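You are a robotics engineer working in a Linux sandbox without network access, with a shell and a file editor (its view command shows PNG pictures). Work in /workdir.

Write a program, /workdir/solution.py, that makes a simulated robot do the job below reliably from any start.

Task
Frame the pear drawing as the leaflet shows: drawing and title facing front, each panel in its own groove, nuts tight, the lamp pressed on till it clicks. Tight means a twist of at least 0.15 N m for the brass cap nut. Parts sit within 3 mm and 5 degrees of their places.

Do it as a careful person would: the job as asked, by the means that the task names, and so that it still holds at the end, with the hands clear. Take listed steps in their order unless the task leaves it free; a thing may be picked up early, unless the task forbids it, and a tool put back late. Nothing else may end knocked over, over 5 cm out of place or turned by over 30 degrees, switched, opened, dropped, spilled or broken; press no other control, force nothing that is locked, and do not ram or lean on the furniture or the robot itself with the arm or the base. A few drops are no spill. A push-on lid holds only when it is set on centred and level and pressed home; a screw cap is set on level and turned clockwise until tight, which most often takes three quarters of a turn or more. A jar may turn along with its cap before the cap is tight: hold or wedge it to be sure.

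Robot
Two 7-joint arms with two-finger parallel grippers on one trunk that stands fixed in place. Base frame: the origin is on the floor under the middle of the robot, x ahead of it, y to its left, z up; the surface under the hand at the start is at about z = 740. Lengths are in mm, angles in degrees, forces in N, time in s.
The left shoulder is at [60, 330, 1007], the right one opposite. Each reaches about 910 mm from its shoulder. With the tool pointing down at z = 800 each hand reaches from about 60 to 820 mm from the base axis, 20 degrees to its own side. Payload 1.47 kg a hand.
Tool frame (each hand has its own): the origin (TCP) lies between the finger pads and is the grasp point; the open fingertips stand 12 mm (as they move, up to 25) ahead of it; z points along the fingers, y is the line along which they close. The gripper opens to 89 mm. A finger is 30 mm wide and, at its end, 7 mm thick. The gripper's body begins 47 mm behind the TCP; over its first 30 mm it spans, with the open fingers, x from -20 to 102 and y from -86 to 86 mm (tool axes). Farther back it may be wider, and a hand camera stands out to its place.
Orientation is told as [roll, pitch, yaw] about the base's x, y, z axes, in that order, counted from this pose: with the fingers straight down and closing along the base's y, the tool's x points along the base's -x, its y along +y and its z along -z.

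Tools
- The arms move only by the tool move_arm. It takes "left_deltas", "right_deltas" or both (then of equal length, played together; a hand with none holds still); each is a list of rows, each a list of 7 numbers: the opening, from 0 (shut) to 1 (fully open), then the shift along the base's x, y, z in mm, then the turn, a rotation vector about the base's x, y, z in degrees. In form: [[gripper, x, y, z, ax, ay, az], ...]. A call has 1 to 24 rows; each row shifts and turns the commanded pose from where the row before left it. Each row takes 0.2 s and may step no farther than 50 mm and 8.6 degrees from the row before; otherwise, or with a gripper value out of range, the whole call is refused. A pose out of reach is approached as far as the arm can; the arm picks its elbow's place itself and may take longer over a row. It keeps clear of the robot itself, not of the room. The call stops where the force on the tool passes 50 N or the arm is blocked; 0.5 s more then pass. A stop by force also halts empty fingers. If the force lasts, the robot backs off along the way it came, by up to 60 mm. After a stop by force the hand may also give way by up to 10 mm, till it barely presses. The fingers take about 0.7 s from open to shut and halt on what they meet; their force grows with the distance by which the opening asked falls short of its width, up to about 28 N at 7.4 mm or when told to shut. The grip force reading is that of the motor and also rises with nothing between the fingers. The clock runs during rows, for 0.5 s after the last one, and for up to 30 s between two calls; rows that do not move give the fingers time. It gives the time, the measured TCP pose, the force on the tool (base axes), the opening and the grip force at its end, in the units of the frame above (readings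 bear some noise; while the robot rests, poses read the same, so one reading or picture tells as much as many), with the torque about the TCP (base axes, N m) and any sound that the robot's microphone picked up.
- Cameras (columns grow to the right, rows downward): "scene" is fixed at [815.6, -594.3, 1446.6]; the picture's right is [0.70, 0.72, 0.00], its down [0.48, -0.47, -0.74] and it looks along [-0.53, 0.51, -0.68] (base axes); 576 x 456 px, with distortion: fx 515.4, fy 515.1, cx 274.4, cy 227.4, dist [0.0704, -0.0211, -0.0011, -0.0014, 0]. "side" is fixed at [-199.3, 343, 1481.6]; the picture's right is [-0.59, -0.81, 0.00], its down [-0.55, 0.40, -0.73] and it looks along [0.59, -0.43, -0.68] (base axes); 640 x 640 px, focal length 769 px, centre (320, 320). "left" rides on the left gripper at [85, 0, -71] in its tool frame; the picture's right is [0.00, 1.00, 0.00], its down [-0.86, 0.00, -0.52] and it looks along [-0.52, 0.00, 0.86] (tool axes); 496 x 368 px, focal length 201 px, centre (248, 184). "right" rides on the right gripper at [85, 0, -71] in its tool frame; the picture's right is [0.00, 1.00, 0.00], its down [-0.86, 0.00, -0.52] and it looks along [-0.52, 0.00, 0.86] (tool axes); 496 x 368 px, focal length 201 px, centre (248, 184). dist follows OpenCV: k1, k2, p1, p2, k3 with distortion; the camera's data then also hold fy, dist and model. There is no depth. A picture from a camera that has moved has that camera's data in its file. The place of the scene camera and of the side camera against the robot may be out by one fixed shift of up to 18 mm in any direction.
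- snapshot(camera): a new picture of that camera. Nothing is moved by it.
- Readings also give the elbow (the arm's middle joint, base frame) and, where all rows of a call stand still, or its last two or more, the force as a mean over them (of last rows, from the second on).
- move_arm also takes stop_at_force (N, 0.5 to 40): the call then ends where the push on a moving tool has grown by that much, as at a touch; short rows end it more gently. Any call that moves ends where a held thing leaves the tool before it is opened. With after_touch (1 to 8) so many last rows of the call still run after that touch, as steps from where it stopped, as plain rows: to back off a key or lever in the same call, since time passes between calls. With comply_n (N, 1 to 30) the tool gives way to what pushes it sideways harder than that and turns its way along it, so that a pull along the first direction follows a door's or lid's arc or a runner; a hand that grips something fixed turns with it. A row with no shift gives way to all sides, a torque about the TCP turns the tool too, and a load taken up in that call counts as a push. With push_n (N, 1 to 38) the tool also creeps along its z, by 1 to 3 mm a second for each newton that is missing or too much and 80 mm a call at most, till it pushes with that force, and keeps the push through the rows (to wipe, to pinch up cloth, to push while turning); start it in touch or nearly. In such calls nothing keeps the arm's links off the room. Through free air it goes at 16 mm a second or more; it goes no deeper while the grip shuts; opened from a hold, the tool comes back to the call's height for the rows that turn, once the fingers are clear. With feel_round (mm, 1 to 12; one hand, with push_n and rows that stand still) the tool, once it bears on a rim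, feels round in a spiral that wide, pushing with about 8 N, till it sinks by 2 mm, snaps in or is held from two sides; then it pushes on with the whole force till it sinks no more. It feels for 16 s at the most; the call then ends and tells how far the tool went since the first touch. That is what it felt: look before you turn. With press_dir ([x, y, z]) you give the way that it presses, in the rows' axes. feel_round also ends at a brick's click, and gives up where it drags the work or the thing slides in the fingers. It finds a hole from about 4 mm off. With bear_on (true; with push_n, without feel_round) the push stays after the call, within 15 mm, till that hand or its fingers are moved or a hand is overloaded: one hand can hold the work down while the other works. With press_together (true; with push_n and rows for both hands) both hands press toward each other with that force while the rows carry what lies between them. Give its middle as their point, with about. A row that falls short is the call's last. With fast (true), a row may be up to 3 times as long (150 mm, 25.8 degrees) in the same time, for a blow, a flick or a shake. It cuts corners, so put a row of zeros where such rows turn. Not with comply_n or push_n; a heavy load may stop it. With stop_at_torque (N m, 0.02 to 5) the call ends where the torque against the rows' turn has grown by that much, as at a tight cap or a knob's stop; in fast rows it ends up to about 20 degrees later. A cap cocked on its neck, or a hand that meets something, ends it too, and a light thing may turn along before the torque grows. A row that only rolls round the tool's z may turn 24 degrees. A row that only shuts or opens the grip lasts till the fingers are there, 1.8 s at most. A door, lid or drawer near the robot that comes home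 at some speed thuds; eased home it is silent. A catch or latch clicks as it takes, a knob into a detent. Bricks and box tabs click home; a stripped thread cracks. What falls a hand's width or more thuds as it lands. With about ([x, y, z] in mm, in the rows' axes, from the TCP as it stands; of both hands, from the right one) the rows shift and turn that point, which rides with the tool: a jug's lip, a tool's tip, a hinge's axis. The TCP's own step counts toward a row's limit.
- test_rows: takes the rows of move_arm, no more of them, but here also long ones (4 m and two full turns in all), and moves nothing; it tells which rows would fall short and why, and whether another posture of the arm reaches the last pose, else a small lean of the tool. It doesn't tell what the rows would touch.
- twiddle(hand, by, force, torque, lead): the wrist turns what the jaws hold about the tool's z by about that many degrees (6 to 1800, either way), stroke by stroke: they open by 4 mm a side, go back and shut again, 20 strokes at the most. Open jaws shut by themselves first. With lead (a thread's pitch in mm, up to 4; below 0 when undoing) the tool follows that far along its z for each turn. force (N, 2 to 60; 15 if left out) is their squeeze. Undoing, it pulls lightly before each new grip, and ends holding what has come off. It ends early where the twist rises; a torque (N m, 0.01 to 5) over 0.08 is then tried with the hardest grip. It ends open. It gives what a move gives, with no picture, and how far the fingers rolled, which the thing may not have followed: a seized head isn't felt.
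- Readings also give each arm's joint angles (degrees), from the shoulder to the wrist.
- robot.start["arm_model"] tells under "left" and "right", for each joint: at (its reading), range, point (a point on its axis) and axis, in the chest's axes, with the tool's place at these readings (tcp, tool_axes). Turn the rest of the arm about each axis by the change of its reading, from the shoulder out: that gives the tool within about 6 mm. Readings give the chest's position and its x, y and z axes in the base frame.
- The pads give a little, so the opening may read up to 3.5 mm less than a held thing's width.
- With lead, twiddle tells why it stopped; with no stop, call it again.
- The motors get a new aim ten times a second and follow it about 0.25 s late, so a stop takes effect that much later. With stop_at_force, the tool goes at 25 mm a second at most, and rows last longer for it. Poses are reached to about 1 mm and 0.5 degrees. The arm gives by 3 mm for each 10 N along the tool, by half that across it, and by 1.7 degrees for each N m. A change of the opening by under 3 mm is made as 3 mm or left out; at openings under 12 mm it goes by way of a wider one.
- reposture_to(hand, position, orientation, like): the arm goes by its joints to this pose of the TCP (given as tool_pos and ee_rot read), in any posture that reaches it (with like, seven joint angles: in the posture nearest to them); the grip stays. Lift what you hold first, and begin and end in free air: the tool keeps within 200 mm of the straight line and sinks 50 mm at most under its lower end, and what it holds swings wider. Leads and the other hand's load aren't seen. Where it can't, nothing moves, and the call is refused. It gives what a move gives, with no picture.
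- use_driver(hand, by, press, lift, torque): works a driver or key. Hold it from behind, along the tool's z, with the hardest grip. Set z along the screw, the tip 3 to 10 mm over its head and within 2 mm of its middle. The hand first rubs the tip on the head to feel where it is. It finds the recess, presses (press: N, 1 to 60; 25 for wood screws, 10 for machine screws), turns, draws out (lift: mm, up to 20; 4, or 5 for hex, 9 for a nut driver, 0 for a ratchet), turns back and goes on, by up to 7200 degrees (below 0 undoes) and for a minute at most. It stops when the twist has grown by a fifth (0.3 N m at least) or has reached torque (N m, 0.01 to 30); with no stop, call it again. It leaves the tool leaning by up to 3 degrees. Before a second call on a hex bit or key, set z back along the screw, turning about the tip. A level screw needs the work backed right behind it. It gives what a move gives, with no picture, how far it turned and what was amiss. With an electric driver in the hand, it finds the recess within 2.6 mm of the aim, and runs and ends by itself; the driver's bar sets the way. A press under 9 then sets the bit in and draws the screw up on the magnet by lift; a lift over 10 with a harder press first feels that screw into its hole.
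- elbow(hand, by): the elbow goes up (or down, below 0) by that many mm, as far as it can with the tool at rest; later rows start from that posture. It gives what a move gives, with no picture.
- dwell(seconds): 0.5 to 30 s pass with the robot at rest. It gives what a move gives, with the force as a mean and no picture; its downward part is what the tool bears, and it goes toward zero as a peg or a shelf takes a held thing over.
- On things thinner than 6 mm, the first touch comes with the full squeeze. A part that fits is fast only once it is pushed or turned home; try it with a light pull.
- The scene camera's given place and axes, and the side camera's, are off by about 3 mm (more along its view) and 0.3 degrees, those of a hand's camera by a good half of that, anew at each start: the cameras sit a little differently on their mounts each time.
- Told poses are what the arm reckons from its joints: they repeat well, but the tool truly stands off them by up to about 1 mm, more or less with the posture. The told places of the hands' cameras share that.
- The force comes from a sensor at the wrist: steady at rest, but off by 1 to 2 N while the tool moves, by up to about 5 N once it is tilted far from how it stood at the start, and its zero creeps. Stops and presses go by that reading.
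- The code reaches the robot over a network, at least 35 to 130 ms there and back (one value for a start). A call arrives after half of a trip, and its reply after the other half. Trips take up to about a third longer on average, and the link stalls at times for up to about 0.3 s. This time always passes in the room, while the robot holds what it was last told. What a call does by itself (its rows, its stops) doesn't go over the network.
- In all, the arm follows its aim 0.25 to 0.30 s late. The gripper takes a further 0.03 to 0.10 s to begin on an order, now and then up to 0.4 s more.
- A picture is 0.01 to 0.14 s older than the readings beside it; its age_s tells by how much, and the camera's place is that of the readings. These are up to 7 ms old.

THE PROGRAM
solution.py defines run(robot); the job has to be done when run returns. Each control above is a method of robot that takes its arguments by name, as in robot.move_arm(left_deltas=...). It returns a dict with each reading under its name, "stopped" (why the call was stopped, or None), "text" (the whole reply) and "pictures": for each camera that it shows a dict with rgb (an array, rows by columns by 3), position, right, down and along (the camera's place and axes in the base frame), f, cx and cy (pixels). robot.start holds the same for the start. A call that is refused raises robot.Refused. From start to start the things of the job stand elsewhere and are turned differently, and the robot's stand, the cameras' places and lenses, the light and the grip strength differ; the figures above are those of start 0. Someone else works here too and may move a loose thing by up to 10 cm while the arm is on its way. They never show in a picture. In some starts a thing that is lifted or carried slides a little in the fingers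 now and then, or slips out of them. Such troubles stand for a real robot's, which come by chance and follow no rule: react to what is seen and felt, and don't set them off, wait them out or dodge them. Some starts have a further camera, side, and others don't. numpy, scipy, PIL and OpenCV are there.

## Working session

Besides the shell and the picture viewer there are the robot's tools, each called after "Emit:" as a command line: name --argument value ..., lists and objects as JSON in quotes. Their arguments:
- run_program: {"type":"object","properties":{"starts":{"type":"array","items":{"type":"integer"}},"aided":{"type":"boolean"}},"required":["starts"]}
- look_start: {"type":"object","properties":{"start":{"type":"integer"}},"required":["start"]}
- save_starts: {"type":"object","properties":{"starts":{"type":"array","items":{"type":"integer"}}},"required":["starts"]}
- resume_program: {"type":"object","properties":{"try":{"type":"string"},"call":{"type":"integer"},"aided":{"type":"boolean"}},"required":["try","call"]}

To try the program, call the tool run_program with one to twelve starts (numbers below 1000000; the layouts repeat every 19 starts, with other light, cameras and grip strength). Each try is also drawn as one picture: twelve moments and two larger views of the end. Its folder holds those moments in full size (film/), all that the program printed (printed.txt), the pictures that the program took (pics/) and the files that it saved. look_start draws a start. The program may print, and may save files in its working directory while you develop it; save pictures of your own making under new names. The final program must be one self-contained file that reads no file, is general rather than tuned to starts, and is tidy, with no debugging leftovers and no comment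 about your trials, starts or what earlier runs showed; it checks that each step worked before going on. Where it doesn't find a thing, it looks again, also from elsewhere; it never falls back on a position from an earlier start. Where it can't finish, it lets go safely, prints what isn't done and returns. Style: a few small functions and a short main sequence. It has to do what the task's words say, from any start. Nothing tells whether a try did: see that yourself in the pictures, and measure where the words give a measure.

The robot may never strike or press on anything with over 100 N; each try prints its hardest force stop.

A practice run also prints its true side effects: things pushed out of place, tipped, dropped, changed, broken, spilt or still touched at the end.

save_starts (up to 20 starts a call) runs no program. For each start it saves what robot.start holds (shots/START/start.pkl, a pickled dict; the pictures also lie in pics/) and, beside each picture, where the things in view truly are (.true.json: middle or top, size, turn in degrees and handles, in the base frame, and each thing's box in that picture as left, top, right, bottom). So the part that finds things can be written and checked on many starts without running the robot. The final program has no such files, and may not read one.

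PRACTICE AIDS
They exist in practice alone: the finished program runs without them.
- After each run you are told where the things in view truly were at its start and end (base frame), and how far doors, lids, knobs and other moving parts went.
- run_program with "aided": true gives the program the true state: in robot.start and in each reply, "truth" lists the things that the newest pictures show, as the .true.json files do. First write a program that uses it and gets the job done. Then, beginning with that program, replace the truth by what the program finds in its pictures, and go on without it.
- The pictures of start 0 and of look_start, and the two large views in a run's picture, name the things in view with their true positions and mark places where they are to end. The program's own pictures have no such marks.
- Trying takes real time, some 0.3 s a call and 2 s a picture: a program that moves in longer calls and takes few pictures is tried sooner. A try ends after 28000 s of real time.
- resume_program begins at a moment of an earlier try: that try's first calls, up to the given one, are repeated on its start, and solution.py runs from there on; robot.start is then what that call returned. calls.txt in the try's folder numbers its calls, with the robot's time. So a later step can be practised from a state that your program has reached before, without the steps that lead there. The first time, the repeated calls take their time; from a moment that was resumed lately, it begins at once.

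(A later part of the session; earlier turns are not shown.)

```bash
cd /workdir && cat src/c_vision.py
```

```text
# ---------------------------------------------------------------- fitting shapes to pictures

def ramp(value, low, high):
    return np.clip((value - low) / (high - low), 0, 1)


def tints(image):
    """How much each pixel looks like each of the colours; the gripper's body tells what is white."""
    logs = np.log(image + 8)
    logs = logs - logs[..., 1:2]
    red, _, blue = np.moveaxis(logs - np.median(logs[-12:-2, 180:320], (0, 1)), -1, 0)
    dark = np.log(178 / (image[..., 1] + 8))
    walnut = ramp(red + 0.6 * blue + 0.15 * dark, 0.06, 0.14) * ramp(red, 0.06, 0.14)
    brass = ramp(-blue - 1.2 * np.maximum(0, red - 0.1), 0.36, 0.5) * ramp(red, -0.2, -0.1)
    glint = 0.7 * ramp(image[..., :2].min(-1), 235, 248)
    paper = ramp(np.hypot(red, blue), 0.16, 0.1) * ramp(dark, 0.5, 0.3)
    brown = ramp(red, 0.12, 0.18) * ramp(blue, -0.15, -0.25)
    return np.dstack([walnut, np.maximum(brass, glint), paper, ramp(blue, 0.04, 0.1), brown, ramp(red, -0.15, -0.3)]).astype(np.float32)


def slopes(image, line, tangent):
    """How steeply the colour changes along lines of pixels."""
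    colour = sum(cv2.remap(image, (line + k * tangent).astype(np.float32), None, cv2.INTER_LINEAR,
                           borderMode=cv2.BORDER_REPLICATE) for k in (-1.2, 0, 1.2)) / 3
    return norm(colour[:, 2:] - colour[:, :-2]) / np.sqrt(colour[:, 1:-1].mean(2) / 100 + 0.1)


class View:
    """A picture of a hand's camera. Its pose is the told one, put right by the hand's mount.

    Its backdrop is an earlier picture from the same place: the edges in that one are not a panel's."""

    def __init__(self, picture, hand, robot_boxes):
        axes = np.c_[picture["right"], picture["down"], picture["along"]]
        self.told = pose(picture["position"], Rotation.from_matrix(axes).as_matrix())
        self.hand, self.robot_boxes, self.backdrop = hand, robot_boxes, hand.backdrop
        self.f, self.centre = picture["f"], np.array([picture["cx"], picture["cy"]]) - 0.5
        self.image = cv2.GaussianBlur(picture["rgb"].astype(np.float32), (0, 0), 0.6)
        self.tints = tints(self.image)
        self.hue = 100 + 300 * np.log((self.image[..., :1] + 20) / (self.image[..., 1:2] + 20)) * np.float32([1, -1, 0])
        self.size = np.array(self.image.shape[1::-1])

    @property
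    def pose(self):
        return self.told @ self.hand.mount

    @property
    def eye(self):
        return self.pose[:3, 3]

    def project(self, points):
        T = self.pose
        p = (points - T[:3, 3]) @ T[:3, :3]
        return self.centre + self.f * p[..., :2] / np.maximum(p[..., 2:], 1e-3)

    def inside(self, pixels):
        return ((pixels > 3) & (pixels < self.size - 4)).all(-1)

    def shows(self, points, blockers=NO_BOXES):
        return self.inside(self.project(points)) & ~hidden(points, self.eye, np.vstack([self.robot_boxes, blockers]))

    def sample(self, image, points):
        """The image's values at these points."""
        column, row = np.moveaxis(np.clip(self.project(points) + 0.5, 0, self.size - 1).astype(int), -1, 0)
        return image[row, column]

    def depth(self, boxes):
        """For each pixel, how far ahead the nearest box lies (inf where there is none)."""
        pixels = np.stack(np.meshgrid(np.arange(0.5, self.size[0], 2), np.arange(0.5, self.size[1], 2)), -1).reshape(-1, 2)
        ahead = apply(self.pose, np.c_[(pixels - self.centre) / self.f * 100, np.full(len(pixels), 100)])
        coarse = 100 * first_hit(self.eye, ahead, boxes).reshape(self.size[::-1] // 2)
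        return coarse.repeat(2, 0).repeat(2, 1)

    def edges(self, shape, T, blockers=NO_BOXES):
        """The shape's edge points that show here (base frame), their pixels, and the edges' normals.

        Edges that run close inside the silhouette are left out: the picture can't tell them from it."""
        points, along = shape.outline(apply(inv(T), self.eye))
        points, along = apply(T, points), along @ T[:3, :3].T
        ok = self.shows(points, blockers)
        points, along = points[ok], along[ok]
        rays = points - self.eye
        aside = unit(np.cross(rays, along)) * norm(rays)[:, None] / self.f
        beside = points + np.reshape([0.2, -0.2, 2.2, -2.2], (4, 1, 1)) * aside
        covered = first_hit(self.eye, beside.reshape(-1, 3), T @ shape.blocks).reshape(2, 2, -1) < np.inf
        ok = covered[1].all(0) | ~covered[0].all(0)
        pixels = self.project(points[ok])
        tangent = unit(self.project(points[ok] + along[ok]) - pixels)
        return points[ok], pixels, tangent[:, ::-1] * (1, -1)

    def slopes(self, line, tangent, shape):
        """The slopes that may be this shape's; a clear thing mostly changes the hue of what is behind it."""
        if self.backdrop and shape in (PANEL, PANE):
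            return np.maximum(0, slopes(self.image, line, tangent) - 1.1 * slopes(self.backdrop.image, line, tangent))
        return slopes(self.hue if shape.clear else self.image, line, tangent)

    def steps(self, pixels, normals, reach, shape):
        """How far along each normal the picture's nearest edge lies, and a weight for its contrast."""
        if not len(pixels):
            return np.zeros(0), np.zeros(0)
        at = np.arange(-reach - 1.5, reach + 1.6, 0.5)
        slope = self.slopes(pixels[:, None] + at[:, None] * normals[:, None], normals[:, None, ::-1] * (1, -1), shape)
        before, here, after, at = slope[:, :-2], slope[:, 1:-1], slope[:, 2:], at[2:-2]
        peak = (here >= before) & (here >= after)
        best = np.arange(len(here)), np.argmax(peak * np.sqrt(here) * np.exp(-(at / reach) ** 2), 1)
        a, b, c = before[best], here[best], after[best]
        offset = at[best[1]] + np.clip(0.25 * (a - c) / np.minimum(a - 2 * b + c, -1e-6), -0.5, 0.5)
        return offset, peak[best] * np.clip((b - 3) / 10, 0, 1)

    def pull(self, points, normals):
        """How the pixels move along the normals as the points move (per mm, base axes)."""
        R = self.pose[:3, :3]
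        p = (points - self.eye) @ R
        return self.f / p[:, 2:] * np.c_[normals, -(normals * p[:, :2]).sum(1) / p[:, 2]] @ R.T


def twist_rows(points, pull, frame):
    """The pulls per mm of shift and per degree of turn, in the axes of frame and about its origin."""
    R = frame[:3, :3]
    return np.c_[pull @ R, np.radians(np.cross(points - frame[:3, 3], pull) @ R)]


def robust_step(rows, offsets, weights, reach, sigma, so_far):
    """The least-squares step that closes the offsets, outliers faded, with a prior of sigma on the total."""
    step, stiffness = np.zeros(rows.shape[1]), np.asarray(sigma, float) ** -2.0
    for spread in (0.8, 0.5, 0.35, 0.25, 0.25):
        w = weights / (1 + ((offsets - rows @ step) / (spread * reach)) ** 2) ** 2 / (0.6 * reach) ** 2
        step = np.linalg.solve(rows.T @ (rows * w[:, None]) + np.diag(stiffness),
                               rows.T @ (w * offsets) - stiffness * so_far)
    return step


def fit(jobs, views, blockers=NO_BOXES, reaches=(5, 3, 2, 1.5, 1.5), slack=0.1, mounts=False):
    """The poses at which the shapes' edges lie on those of the pictures.

    A job is (shape, pose, sigma, frame): sigma tells how far the shape may shift and turn in that frame.
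    Each camera may stand off by slack; with mounts, how the cameras sit on the hands is found as well."""
    hands = list(dict.fromkeys(view.hand for view in views)) if mounts else []
    sigma = np.concatenate([job[2] for job in jobs] + [[1.5] * 3 + [0.2] * 3] * len(hands) + [[slack] * 3] * len(views))
    total, poses = np.zeros(len(sigma)), [job[1] for job in jobs]
    for reach in reaches:
        for k, hand in enumerate(hands, len(jobs)):
            hand.mount = pose(*total[6 * k:6 * k + 6].reshape(2, 3))
        found = []
        for (j, (shape, _, _, frame)), (k, view) in itertools.product(enumerate(jobs), enumerate(views)):
            own = slice(len(sigma) - 3 * k - 3, len(sigma) - 3 * k)
            others = [T @ job[0].boxes for i, (job, T) in enumerate(zip(jobs, poses)) if i != j]
            before = grown(np.vstack([blockers] + others), -0.3)
            points, pixels, normals = view.edges(shape, pose(total[own]) @ poses[j], before)
            pull, rows = view.pull(points, normals), np.zeros((len(points), len(sigma)))
            rows[:, 6 * j:6 * j + 6], rows[:, own] = twist_rows(points, pull, frame), pull
            if mounts:
                mount = 6 * (len(jobs) + hands.index(view.hand))
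                rows[:, mount:mount + 6] = -twist_rows(points, pull, view.pose)
            found.append((rows, *view.steps(pixels, normals, reach, shape)))
        total += robust_step(*map(np.concatenate, zip(*found)), reach, sigma, total)
        poses = [frame @ pose(*total[6 * j:6 * j + 6].reshape(2, 3)) @ inv(frame) @ T
                 for j, (_, T, _, frame) in enumerate(jobs)]
    return poses


def fit_one(shape, T, sigma, views, blockers=NO_BOXES, reaches=(5, 3, 2, 1.5)):
    """As fit, for one shape that may shift and turn in the base's axes."""
    return fit([(shape, T, sigma, pose(apply(T, shape.middle)))], views, blockers, reaches)[0]


def support(shape, T, views, blockers=NO_BOXES):
    """The share of the shape's visible edge points that lie on an edge of the pictures."""
    hits = []
    for view in views:
        offset, weight = view.steps(*view.edges(shape, T, blockers)[1:], 1.5, shape)
        hits.append(weight * np.exp(-(offset / 0.9) ** 2))
    hits = np.concatenate(hits)
    return hits.sum() / (len(hits) + 10)


# ---------------------------------------------------------------- finding shapes by their colours

CUBE_TURNS = np.array([pose(turn=R) for R in Rotation.create_group("O").as_matrix()])


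class Evidence:
    """What the pictures say of a point: near 1 where all show the colour there, below 0 where they don't."""

    def __init__(self, views, known):
        self.views = views
        self.depths = [view.depth(view.robot_boxes) for view in views]
        self.maps = []
        sheets = boxes_of(thing for thing in known if thing.shape is LEAFLET)
        for view in views:
            glint = view.tints[..., PAPER] * (view.depth(sheets) == np.inf)
            doubt = np.maximum(glint, ramp(view.image[..., 1], 70, 45))[..., None]
            votes = (view.tints - 1.5 * (1 - view.tints) * (1 - doubt))[..., :4].copy()
            self.maps.append(cv2.GaussianBlur(cv2.dilate(cv2.medianBlur(votes, 3), None), (0, 0), 1))
        for thing in known:
            self.explain(thing)

    def explain(self, thing):
        """From now on the thing hides what is behind it, and its own colour counts for little."""
        for view, depth, votes in zip(self.views, self.depths, self.maps):
            for b, colour in zip(grown(thing.boxes, 2), thing.shape.colours):
                own = view.depth([b])
                np.minimum(depth, own + 3, out=depth)
                np.minimum(votes[..., colour], 0.1, out=votes[..., colour], where=own < np.inf)

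    def __call__(self, points, colours):
        total, count = 0, 0.7
        for view, depth, votes in zip(self.views, self.depths, self.maps):
            T = view.pose.astype(np.float32)
            p = (points.astype(np.float32) - T[:3, 3]) @ T[:3, :3]
            scale = view.f / np.maximum(p[..., 2], 1)
            column, row = [np.clip(p[..., k] * scale + view.centre[k] + 0.5, 0, view.size[k] - 1).astype(int) for k in (0, 1)]
            shows = (column % (view.size[0] - 1) > 0) & (row % (view.size[1] - 1) > 0) & (p[..., 2] < depth[row, column])
            total, count = total + shows * votes[row, column, colours], count + shows
        return total / count

    def score(self, shape, poses):
        """How well the shape's colours show within it, and not beyond."""
        votes = self(apply(poses, np.vstack([shape.spots, shape.beyond])), np.r_[shape.spot_colours, [shape.colours[0]] * len(shape.beyond)])
        return votes[..., :len(shape.spots)].mean(-1) - 0.3 * np.maximum(votes[..., len(shape.spots):], -0.5).mean(-1)


def grooviness(T, views, blockers):
    """Above 0 where a post's +y face shows grooves, below 0 where it shows none, 0 where it isn't seen."""
    marks = np.array([[(x + dx, 11, z) for dx in (-3.75, 0, 3.75)] for x in GROOVES for z in range(25, 170, 10)])
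    total, weight = 0, 0.3
    for view in views:
        points = apply(T, marks[:, 1] + (0, 0.5, 0))
        rays = view.eye - points
        sharp = unit(rays) @ T[:3, 1] * view.f / norm(rays) * view.shows(points, blockers)
        share = ramp(sharp, 0.3, 0.6) / len(points)
        shade = np.log(8 + cv2.remap(view.image[..., 0], view.project(apply(T, marks)).astype(np.float32), None, cv2.INTER_LINEAR))
        total, weight = total + share @ (shade @ (0.5, -1, 0.5)), weight + share.sum()
    return np.clip((total - 0.03 * (weight - 0.3)) / weight, -0.05, 0.05) * 20


def climb(score, poses, shift, turn, random):
    """The poses, made better by ever smaller random steps; the worse ones of each place are dropped on the way."""
    scores = score(poses)
    for size in np.geomspace(1, 0.15, 28):
        order = np.argsort(-scores)
        cells = (poses[order, :3, 3] // 50) @ (1, 100, 10000)
        crowd = np.tril(cells[:, None] == cells, -1).sum(1)
        keep = order[np.argsort(0.04 * crowd - scores[order])[:int(40 + 400 * size ** 3)]]
        poses, scores = poses[keep], scores[keep]
        steps = random.normal(size=((2 if size > 0.5 else 8) * len(keep), 6))
        steps *= size * (random.random(steps.shape) < 0.4)
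        moves = np.tile(np.eye(4), (len(steps), 1, 1))
        moves[:, :3, 3], moves[:, :3, :3] = shift * steps[:, :3], Rotation.from_rotvec(turn * steps[:, 3:], degrees=True).as_matrix()
        tries = poses @ moves.reshape(-1, *poses.shape)
        tries, tried = np.vstack([poses[None], tries]), np.vstack([scores, score(tries)])
        best = tried.argmax(0), np.arange(len(poses))
        poses, scores = tries[best], tried[best]
    return poses[np.argsort(-scores)]


def distinct(poses, apart, most):
    """The first few of the poses that lie apart from each other."""
    kept = []
    for T in poses:
        if len(kept) < most and all(norm(T[:3, 3] - K[:3, 3]) > apart for K in kept):
            kept.append(T)
    return np.array(kept)


def likeliness(shape, poses, evidence, floor):
    """The evidence for each pose, with a liking for upright ones and none for those sunk into the table."""
    sunk = np.maximum(0, floor - apply(poses, shape.corners)[..., 2].min(-1))
    return evidence.score(shape, poses) - 0.03 * sunk + 0.12 * ramp(poses[..., 2, 2], 0.8, 0.95)


def best_fit(shape, poses, evidence, floor, blockers, reaches):
    """The best of the fits that begin at these poses, and its merit: about 1 for a true one."""
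    found = []
    for T in poses:
        T = fit_one(shape, T, [4] * 3 + [1e-3 if shape is NUT else 6] * 3, evidence.views, blockers, reaches)
        merit = 0.5 * likeliness(shape, T, evidence, floor) + support(shape, T, evidence.views, blockers)
        found.append((merit + (0.1 * grooviness(T, evidence.views, blockers) if shape is POST else 0), T))
    return max(found, key=lambda option: option[0])


def hunt(shape, evidence, points, floor, blockers):
    """The shape's best pose among the points of its colour, after its merit."""
    random, lengthwise = np.random.default_rng(0), np.eye(3)[shape.size.argmax()]
    votes = evidence(points, shape.colours[0]) * ~within(points, blockers)
    points, weights = points[votes > 0.3], votes[votes > 0.3] ** 2
    if len(points) < 2:
        return 0, None
    first, second = points[random.choice(len(points), (2, 40000), p=weights / weights.sum())]
    near = np.abs(norm(second - first) / shape.size.max() - 0.6) < 0.35
    seeds, back = np.array([pose(p) for p in first[:300]]), pose(-shape.middle)
    if shape is not NUT and near.any():
        turns = CUBE_TURNS[np.abs(CUBE_TURNS[:, 2, :3] @ lengthwise) > 0.5]
        seeds = np.array([aimed((a + b) / 2, b - a, Z + 0.01) for a, b in zip(first[near][:1000], second[near])])
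        seeds = (seeds[:, None] @ turns[random.integers(8, size=(len(seeds), 3))]).reshape(-1, 4, 4)
    rough = climb(lambda poses: likeliness(shape, poses @ back, evidence, floor), seeds,
                  shape.size.max() / 14 + 2, 18 * (shape is not NUT), random)
    merit, T = best_fit(shape, distinct(rough, 12, 7) @ back, evidence, floor, blockers, (5, 3, 1.5))
    rolls = np.array([inv(back) @ pose(turn=flip * np.roll(lengthwise, 1)) @ pose(turn=roll * lengthwise) @ back
                      for roll in range(0, 360, 30) for flip in (0, 180)])
    for _ in range(2 * (shape is not NUT)):
        before, (merit, T) = merit, best_fit(shape, T @ rolls, evidence, floor, blockers, (4, 2, 1.5))
        if merit > max(1, before - 0.02) and merit < before + 0.1:
            break
    merit, T = best_fit(shape, [T], evidence, floor, blockers, (2, 1.5))
    return merit * ~within(apply(T, [shape.middle]), blockers)[0], T
```

```bash
cd /workdir && cat src/f_scene.py src/g_plan.py
```

```text
# ---------------------------------------------------------------- finding things

def find_board(views):
    """The board's rough pose: where a rectangle of the mat's size is greenest."""
    best = (0.35, None)
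    grid = np.moveaxis(np.mgrid[-450:451:5, -700:701:5, 0:1], 0, -1)[:, :, 0]
    for yaw in range(-20, 21, 2):
        centre = pose((500, 0, 746), yaw * Z)
        points = apply(centre, grid)
        green = np.max([view.inside(view.project(points)) * view.sample(view.tints[..., GREEN], points) for view in views], 0)
        score = cv2.blur(green, (161, 61))
        k = np.unravel_index(score.argmax(), score.shape)
        if score[k] > best[0]:
            best = score[k], centre @ pose(grid[k] - MAT.middle * (1, 1, 0))
    return best[1]


def calibrate(board, views):
    """The board's exact pose; how the cameras sit on the hands is found along with it."""
    whole = Shape([*PLINTH.blocks, *MAT.blocks, *HOLDERS.blocks[1:]], spacing=4)
    return fit([(whole, board, (10, 10, 0.05, 0.01, 0.01, 2), board)], views, NO_BOXES, (6, 4, 3, 2, 1.5), mounts=True)[0]


def find_leaflet(board, evidence):
    """The leaflet's pose on the table."""
    sheet = apply(LEAFLET.blocks[0], np.mgrid[0:1, -0.95:1:0.19, -0.95:1:0.19].reshape(3, -1).T)
    beside = apply(LEAFLET.blocks[0], [(0, y, z) for y in (-1.08, 1.08) for z in np.arange(-0.9, 0.3, 0.1)]
                   + [(0, y, -1.1) for y in np.arange(-0.9, 1, 0.1)])
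    best, middle = None, board @ pose((280, 0, -6))
    for step in (40, 13, 4):
        poses = np.array([middle @ pose((step * x, step * y, 0), step / 4 * yaw * Z)
                          for x in range(-3, 4) for y in range(-7, 8) for yaw in range(-3, 4)])
        votes = [evidence(apply(poses, points), PAPER).mean(1) for points in (sheet, beside)]
        middle = poses[np.argmax(votes[0] - 0.5 * votes[1])]
    return fit_one(LEAFLET, middle, (5, 5, 0.1, 0.01, 0.01, 2), evidence.views)


def rack_order(views, slots, names):
    """Which of the named panels stands in which slot: each but the pane has a colour of its own."""
    looks = []
    for k, T in enumerate(slots):
        border = apply(T, [(0, y, 139) for y in range(-90, 91, 10)])
        others = np.vstack([NO_BOXES] + [S @ PANEL.boxes for S in slots[:k] + slots[k + 1:]])
        facing = [view for view in views if abs(unit(view.eye - border[9]) @ T[:3, 0]) > 0.2]
        seen = np.vstack([np.zeros(6)] + [view.sample(view.tints, border[view.shows(border, others)]) for view in facing]).mean(0)
        looks.append(dict(zip(PANELS, (seen[BROWN], seen[PAPER], seen[BLUE], 0))))
    return max(itertools.permutations(names), key=lambda order: sum(look[name] for look, name in zip(looks, order)))


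class Scene:
    """What is known of the things on the table."""

    def __init__(self):
        self.board, self.rack, self.known, self.clicked = None, {}, False, False
        self.plinth, self.holders = Thing("plinth", PLINTH), Thing("holders", HOLDERS)
        self.leaflet = Thing("leaflet", LEAFLET)
        self.parts = [Thing(name, shape) for name, shape in PARTS]

    def loose(self):
        return [part for part in self.parts if not part.seat and part.pose is not None]

    def fixed(self):
        return [self.plinth, self.holders] + [part for part in self.parts if part.seat]

    def empty(self):
        """The seats that are still to be filled, in the leaflet's order."""
        return [seat for seat in SEATS if all(part.seat is not seat for part in self.parts)]

    def others(self, *but):
        """The boxes of all things but these."""
        return boxes_of(thing for thing in self.fixed() + self.loose() + [self.leaflet] if thing not in but)

    def boxes(self, *but):
        """All that an arm has to keep clear of; before a survey that is all the space low over the table."""
        unknown = NO_BOXES if self.known else [box((170, 1200), 2000, (700, 1020))]
        if self.board is None:
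            return np.array(unknown)
        return np.vstack([unknown, self.board @ np.vstack([[TABLE], MAT.boxes, WALLS]), self.others(*but)])

    def floor(self, points):
        """The height of the table, the mat or a holder's bottom under each point."""
        level = apply(inv(self.board), points) * (1, 1, 0)
        return self.board[2, 3] - 6 * ~within(level - Z, MAT.boxes) + 4 * within(level + Z, HOLDERS.boxes)

    def find(self, views):
        """Finds the leaflet and the parts that aren't in their seats; those that don't show are left without a pose."""
        self.plinth.pose = self.holders.pose = self.board = calibrate(self.board, views)
        for thing in self.loose() + [self.leaflet]:
            thing.pose = None
        self.find_panels(views)
        self.leaflet.pose = find_leaflet(self.board, Evidence(views, self.fixed() + self.loose()))
        evidence, floor = Evidence(views, self.fixed() + self.loose() + [self.leaflet]), self.board[2, 3] - 6
        wanted = [part for part in self.parts if part.pose is None and part.name not in PANELS]
        for part in [part for part in wanted if part.name in HOMES]:
            merit, T = best_fit(part.shape, [self.board @ HOMES[part.name]], evidence, floor, self.others(self.holders), (2, 1.5))
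            if merit > 0.3:
                part.pose = self.board @ HOMES[part.name]
                evidence.explain(part)
        grid = apply(self.board, np.mgrid[-240:330:6, -560:560:6, 0:130:6].reshape(3, -1).T)
        for colour in (WALNUT, BRASS):
            points = grid[evidence(grid, colour) > 0.3]
            while shapes := {part.shape: part for part in wanted if part.pose is None and part.shape.colours[0] == colour}:
                options = [(*hunt(shape, evidence, points, floor, self.others()), part) for shape, part in shapes.items()]
                merit, T, part = max(options, key=lambda option: option[0] + option[2].shape.size.max() / 600)
                if merit < 0.75:
                    break
                part.pose = self.settled(part.shape, T, views)
                evidence.explain(part)
        self.known = True

    def find_panels(self, views):
        """Finds the panels in the rack."""
        wanted = {part.name: part for part in self.parts if part.name in PANELS and not part.seat}
        slots = [self.board @ pose((x, 285, 4)) for x in RACK_SLOTS]
        if len(wanted) == len(slots):
            self.rack = dict(zip(rack_order(views, slots, PANELS), slots))
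        jobs = [(part.shape, self.rack[name], (1, 2, 0.3, 0.1, 2, 0.5), self.rack[name]) for name, part in wanted.items()]
        for part, T in zip(wanted.values(), fit(jobs, views, self.others(), (4, 3, 2, 1.5)) if jobs else ()):
            part.pose = T

    def settled(self, shape, T, views):
        """The pose put right, where the thing lies flat on the mat or the table."""
        side = CUBE_TURNS[(T @ CUBE_TURNS)[:, 2, 2].argmax()]
        middle, blockers = apply(T, shape.middle), self.others()
        flat = aimed(middle, Z, (T @ side)[:3, 1]) @ inv(side) @ pose(-shape.middle)
        corners = apply(flat, shape.corners)
        drops = corners[:, 2].min() - self.floor(corners)
        flat = fit_one(shape, raised(flat, -drops.min()), (3, 3, 1e-3, 1e-3, 1e-3, 3), views, blockers, (3, 2, 1.5))
        needed = (0.92 if np.ptp(drops) else 0.75) * support(shape, T, views, blockers)
        return flat if abs(drops.min()) < 8 and support(shape, flat, views, blockers) > needed else T


def survey(hands):
    """Looks at the whole board from all round and finds what lies there."""
    scene, views = hands[0].scene, []
    if scene.board is None:
        for hand in hands:
            hand.move([raised(hand.pose, max(0, 1080 - hand.pose[2, 3]))])
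        for ahead, hand in itertools.product((500, 650), hands):
            if scene.board is None:
                side = hand.arm.outward * Y
                views.append(look([hand], (ahead, 0, 746) + 130 * side, [(420, 0, 1270) + 260 * side], [0]))
                scene.board = find_board(list(filter(None, views))) if len(views) > 1 else None
        if scene.board is None:
            raise Trouble("the parts board is not in sight")
    for x, y in ((-200, 330), (-200, -30), (-200, -470), (-30, -250), (130, -470), (130, -130), (130, 130), (0, 420)):
        x, y = (x, y) + scene.known * RANDOM.uniform(-50, 50, 2)
        eyes = apply(scene.board, [(x - back, y, 410 + up) for back in (0, 50, 100, 150) for up in (0, 40)])
        views.append(look(hands, apply(scene.board, (0.4 * x, 0.75 * y - 10, 0)), eyes, 40 * np.arange(len(eyes))))
    scene.find(list(filter(None, views)))


# ---------------------------------------------------------------- choosing grasps

PLAY = 12  # how much wider than a part the fingers come to it
APPROACH = 60  # how far back along the fingers that way begins
PAD = np.array([(x, 0, z) for x in range(-14, 15, 2) for z in range(-35, 0, 2)])
REST, RACK = Seat("rest", (0, 0, 0), 0, "table", gap=1), Seat("rack", (0, 0, 0), 26, "table", gap=8)
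WORK_ROOM = box(130, 330, (0, 300))  # round the plinth; nothing is put down there


@dataclass
class Plan:
    """How a part gets from where it lies to a seat or a rest."""
    cost: float
    hand: Hand
    part: Thing
    tool: np.ndarray  # in the part's frame
    width: float
    seat: Seat
    goal: np.ndarray
    postures: list  # to come to the part in, and to hover over the goal in


def fingertip_poses(half, across):
    """Poses of the fingertips' middle that straddle a box: from all round, at several places and depths."""
    poses = []
    for turn, y in itertools.product(range(0, 360, 5 if half @ across > 25 else 15), (across, -across)):
        T = pose(turn=turn * across) @ aimed((0, 0, 0), np.roll(across, 1), y)
        extent = np.abs(T[:3, 0]) @ half
        for x in np.linspace(-1, 1, 9) * max(0.8 * extent, 12):
            near = np.clip(x, -0.9 * extent, 0.9 * extent)
            entry = 400 * first_hit(apply(T, (near, 0, -200)), apply(T, [(near, 0, 200)]), [np.diag([*half, 1])])[0] - 200
            poses += [T @ pose((x, 0, entry + depth)) for depth in (5, 8, 11, 13, 16, 20, 26, 34)]
    return np.array(poses)


@functools.cache
def grasps(shape):
    """For each way across a shape: its width, tool poses in the shape's frame, and how poorly each holds."""
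    half = np.diag(shape.boxes[0])[:3]
    if shape is NUT:
        tips = np.array([pose(3 * Z, turn * Z) @ aimed((0, 0, 0), -Z, Y) for turn in range(0, 360, 30)])
        return [(2 * half[0], tips @ pose(-fingertip(2 * half[0]) * Z), np.zeros(len(tips)))]
    ways = []
    for across in np.eye(3)[:2][half[:2] < 33]:
        width, tips = 2 * half @ across, pose(shape.middle) @ fingertip_poses(half, across)
        pads = apply(tips, PAD)
        on = (np.abs(pads - shape.middle) < half - 1.5 * (half > 5)).all(-1)
        area, contact = 4.0 * on.sum(1) + 1, (pads * on[..., None]).sum(1) / (on.sum(1)[:, None] + 1e-9)
        poorness = 200 / np.sqrt(area) + (norm(contact[:, :2]) / 10) ** 2 + (norm(contact - shape.middle) / 25) ** 2
        tools = tips @ pose(-fingertip(width) * Z)
        ok = (area > 20) & (hand_room(tools, width, [], shape.boxes) > 3)
        ways.append((width, tools[ok], poorness[ok]))
    return ways


def hand_room(tools, width, rises, obstacles):
    """How free the hand is as it comes open to each tool pose, and shut at these heights over it."""
    room = np.full(len(tools), 10.0)
    stations = [(tools @ pose(-back * Z), width + PLAY) for back in (0, 20, 45)] + [(raised(tools, rise), width) for rise in rises]
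    for poses, opening in stations:
        k = np.flatnonzero(room > 0)
        room[k] = np.minimum(room[k], separation(poses[k, None] @ hand_boxes(opening), obstacles, 10))
    return room


def end_cost(tools, width, rise, obstacles):
    """What it costs to hold a part with these tool poses at one end of its way: for the tool's lean and for lack of room."""
    lean = angle(tools[:, :3, 2], -Z)
    k = np.flatnonzero(lean < 95)
    room = np.zeros(len(tools))
    room[k] = hand_room(tools[k], width, np.linspace(0, rise, 2 + int(rise // 50)), obstacles)
    return np.where(room > 1.2, (lean / 30) ** 2 + 10 / np.maximum(room, 1), np.inf)


def arm_cost(hand, paths, obstacles):
    """The postures in which to begin the paths, and what they cost for lack of room and for a strained wrist."""
    q, free = hand.postures(paths, NO_BOXES, obstacles)
    strain = np.abs(q[:, 2]) / 40 + 3 * (q[:, 6] / 150) ** 4 + 2 * (q[:, 4] / 120) ** 2 + 8 * np.exp(-(q[:, 5] / 15) ** 2)
    return q, np.where(free > 6, ((ROOM - free) / 6) ** 2 + strain, np.inf)


def shortlist(tools, cost):
    """Of the tool poses that aren't much dearer than the cheapest, the best two of those that are turned alike."""
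    order, kinds = np.argsort(cost), {}
    for k in order[cost[order] < cost.min(initial=1e9) + 25]:
        kinds.setdefault((tools[k, :3, :3].round(2) + 0).tobytes(), []).append(k)
    return np.array([k for kind in kinds.values() for k in kind[:2]], int)


def lift_for(part):
    return 165 if part.name in PANELS else 45


def best_plan(hands, part, start, places, ways=None):
    """The cheapest plan from the start (None: it is held already) to one of the places, each a seat and a pose."""
    obstacles, plans = hands[0].obstacles(part), [None]
    for width, tools, poorness in ways or grasps(part.shape):
        at_start = poorness + (0 if start is None else end_cost(start @ tools, width, lift_for(part), obstacles))
        tools, at_start = tools[np.isfinite(at_start)], at_start[np.isfinite(at_start)]
        for seat, goal in places:
            down, rise = raised(goal, seat.gap), seat.depth + seat.hover - seat.gap
            cost = at_start + end_cost(down @ tools, width, rise, obstacles)
            k = shortlist(tools, cost)
            ends = [(raised(down @ tools[k], rise), down @ tools[k], down @ tools[k] @ pose(-APPROACH * Z))]
            if start is not None:
                ends.insert(0, (start @ tools[k] @ pose(-APPROACH * Z), start @ tools[k], raised(start @ tools[k], lift_for(part))))
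            for hand in hands if len(k) else ():
                postures, costs = zip(*[arm_cost(hand, np.stack(end, 1), obstacles) for end in ends])
                total = cost[k] + sum(costs) + norm(postures[0] - postures[-1]) / 100
                j = total.argmin()
                plans.append(Plan(total[j], hand, part, tools[k[j]], width, seat, goal, [q[j] for q in postures]))
    return cheapest(plans)


def cheapest(plans):
    return min((plan for plan in plans if plan and np.isfinite(plan.cost)), key=lambda plan: plan.cost, default=None)


def places_for(scene, name):
    """The empty seats for a part of this name, with each pose in which it fits there."""
    return [(seat, goal) for seat in scene.empty() if seat.name == name for goal in seat.poses(scene.board)]


def rests(scene, part):
    """Some free places where the part could be put down."""
    shape, lies = part.shape, [pose(turn=90 * X), pose(turn=-90 * X)] if part.shape is POST else [pose()]
    spots = RANDOM.uniform((-190, -540, 0), (330, 540, 0), (3000, 3))
    poses = np.array([scene.board @ pose(spot, RANDOM.integers(24) * 15 * Z) @ lies[k % len(lies)] @ pose(-shape.middle)
                      for k, spot in enumerate(spots)])
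    corners = apply(poses, shape.corners)
    floors = scene.floor(corners.reshape(-1, 3)).reshape(len(poses), -1)
    poses[:, 2, 3] += floors[:, 0] - corners[..., 2].min(1)
    room = separation(poses[:, None] @ shape.boxes, np.vstack([scene.others(part), [scene.board @ WORK_ROOM]]), 45)
    ok = (room > 22) & (np.ptp(floors, axis=1) == 0) & (apply(inv(scene.board), corners)[..., 0].min(1) > -205)
    handiness = room - 0.1 * norm(apply(poses, [shape.middle])[:, 0, :2] - (440, 0)) + RANDOM.normal(0, 8, len(poses))
    return poses[ok][np.argsort(-handiness[ok])[:36 if shape is POST else 20]]


def rest_plan(hands, part, holder=None):
    """A plan to put the part down where it can best be taken on to its seat; the holder may have it in hand already."""
    scene, plans = hands[0].scene, []
    ways = holder and [(holder.span, inv(holder.hold)[None], np.zeros(1))]
    places = [(RACK, scene.rack[part.name])] if part.name in PANELS else [(REST, rest) for rest in rests(scene, part)]
    for seat, rest in places:
        plan = best_plan([holder] if holder else hands, part, None if holder else part.pose, [(seat, rest)], ways)
        if plan:
            onward = best_plan(hands, part, rest, places_for(scene, part.name))
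            plan.cost += onward.cost if onward else 200
            plans.append(plan)
    return cheapest(plans)


def in_the_way(scene, part, at, rise):
    """The loose things that the part meets as it rises from a pose."""
    boxes = np.array([raised(at, height) for height in np.linspace(0, rise, 6)])[:, None] @ part.shape.boxes
    gaps = [(thing, separation(boxes, thing.boxes)) for thing in scene.loose() if thing is not part]
    return [thing for thing, gap in gaps if gap.min() < (min(gap[0], 0) - 4 if at is part.pose else 3)]


def next_plan(hands, name):
    """A plan to seat a part of this name, or first to move something out of the way or to a handier place."""
    scene = hands[0].scene
    parts = [part for part in scene.loose() if part.name == name]
    if not parts:
        raise Trouble(f"the {name} is not in sight")
    plans, hindrances = [], []
    for part, seat in itertools.product(parts, [seat for seat in scene.empty() if seat.name == name]):
        on_top = in_the_way(scene, part, part.pose, lift_for(part))
        on_seat = in_the_way(scene, part, seat.poses(scene.board)[0], seat.depth + seat.hover)
        hindrances += on_top + on_seat
        if not on_top + on_seat:
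            plans.append(best_plan(hands, part, part.pose, [(seat, goal) for goal in seat.poses(scene.board)]))
    plans = list(filter(None, plans))
    if plans:
        return min(plans, key=lambda plan: 1.1 * plan.cost + min(
            [60] + [twin.cost for twin in plans if twin.part is not plan.part and twin.seat is not plan.seat]))
    neighbours = [thing for thing in scene.loose() if separation(thing.boxes[None], boxes_of(parts))[0] < 30]
    for thing in dict.fromkeys(hindrances + parts + neighbours):
        if not in_the_way(scene, thing, thing.pose, lift_for(thing)) and (plan := rest_plan(hands, thing)):
            return plan
    raise Trouble(f"no hand can take the {name}")
```

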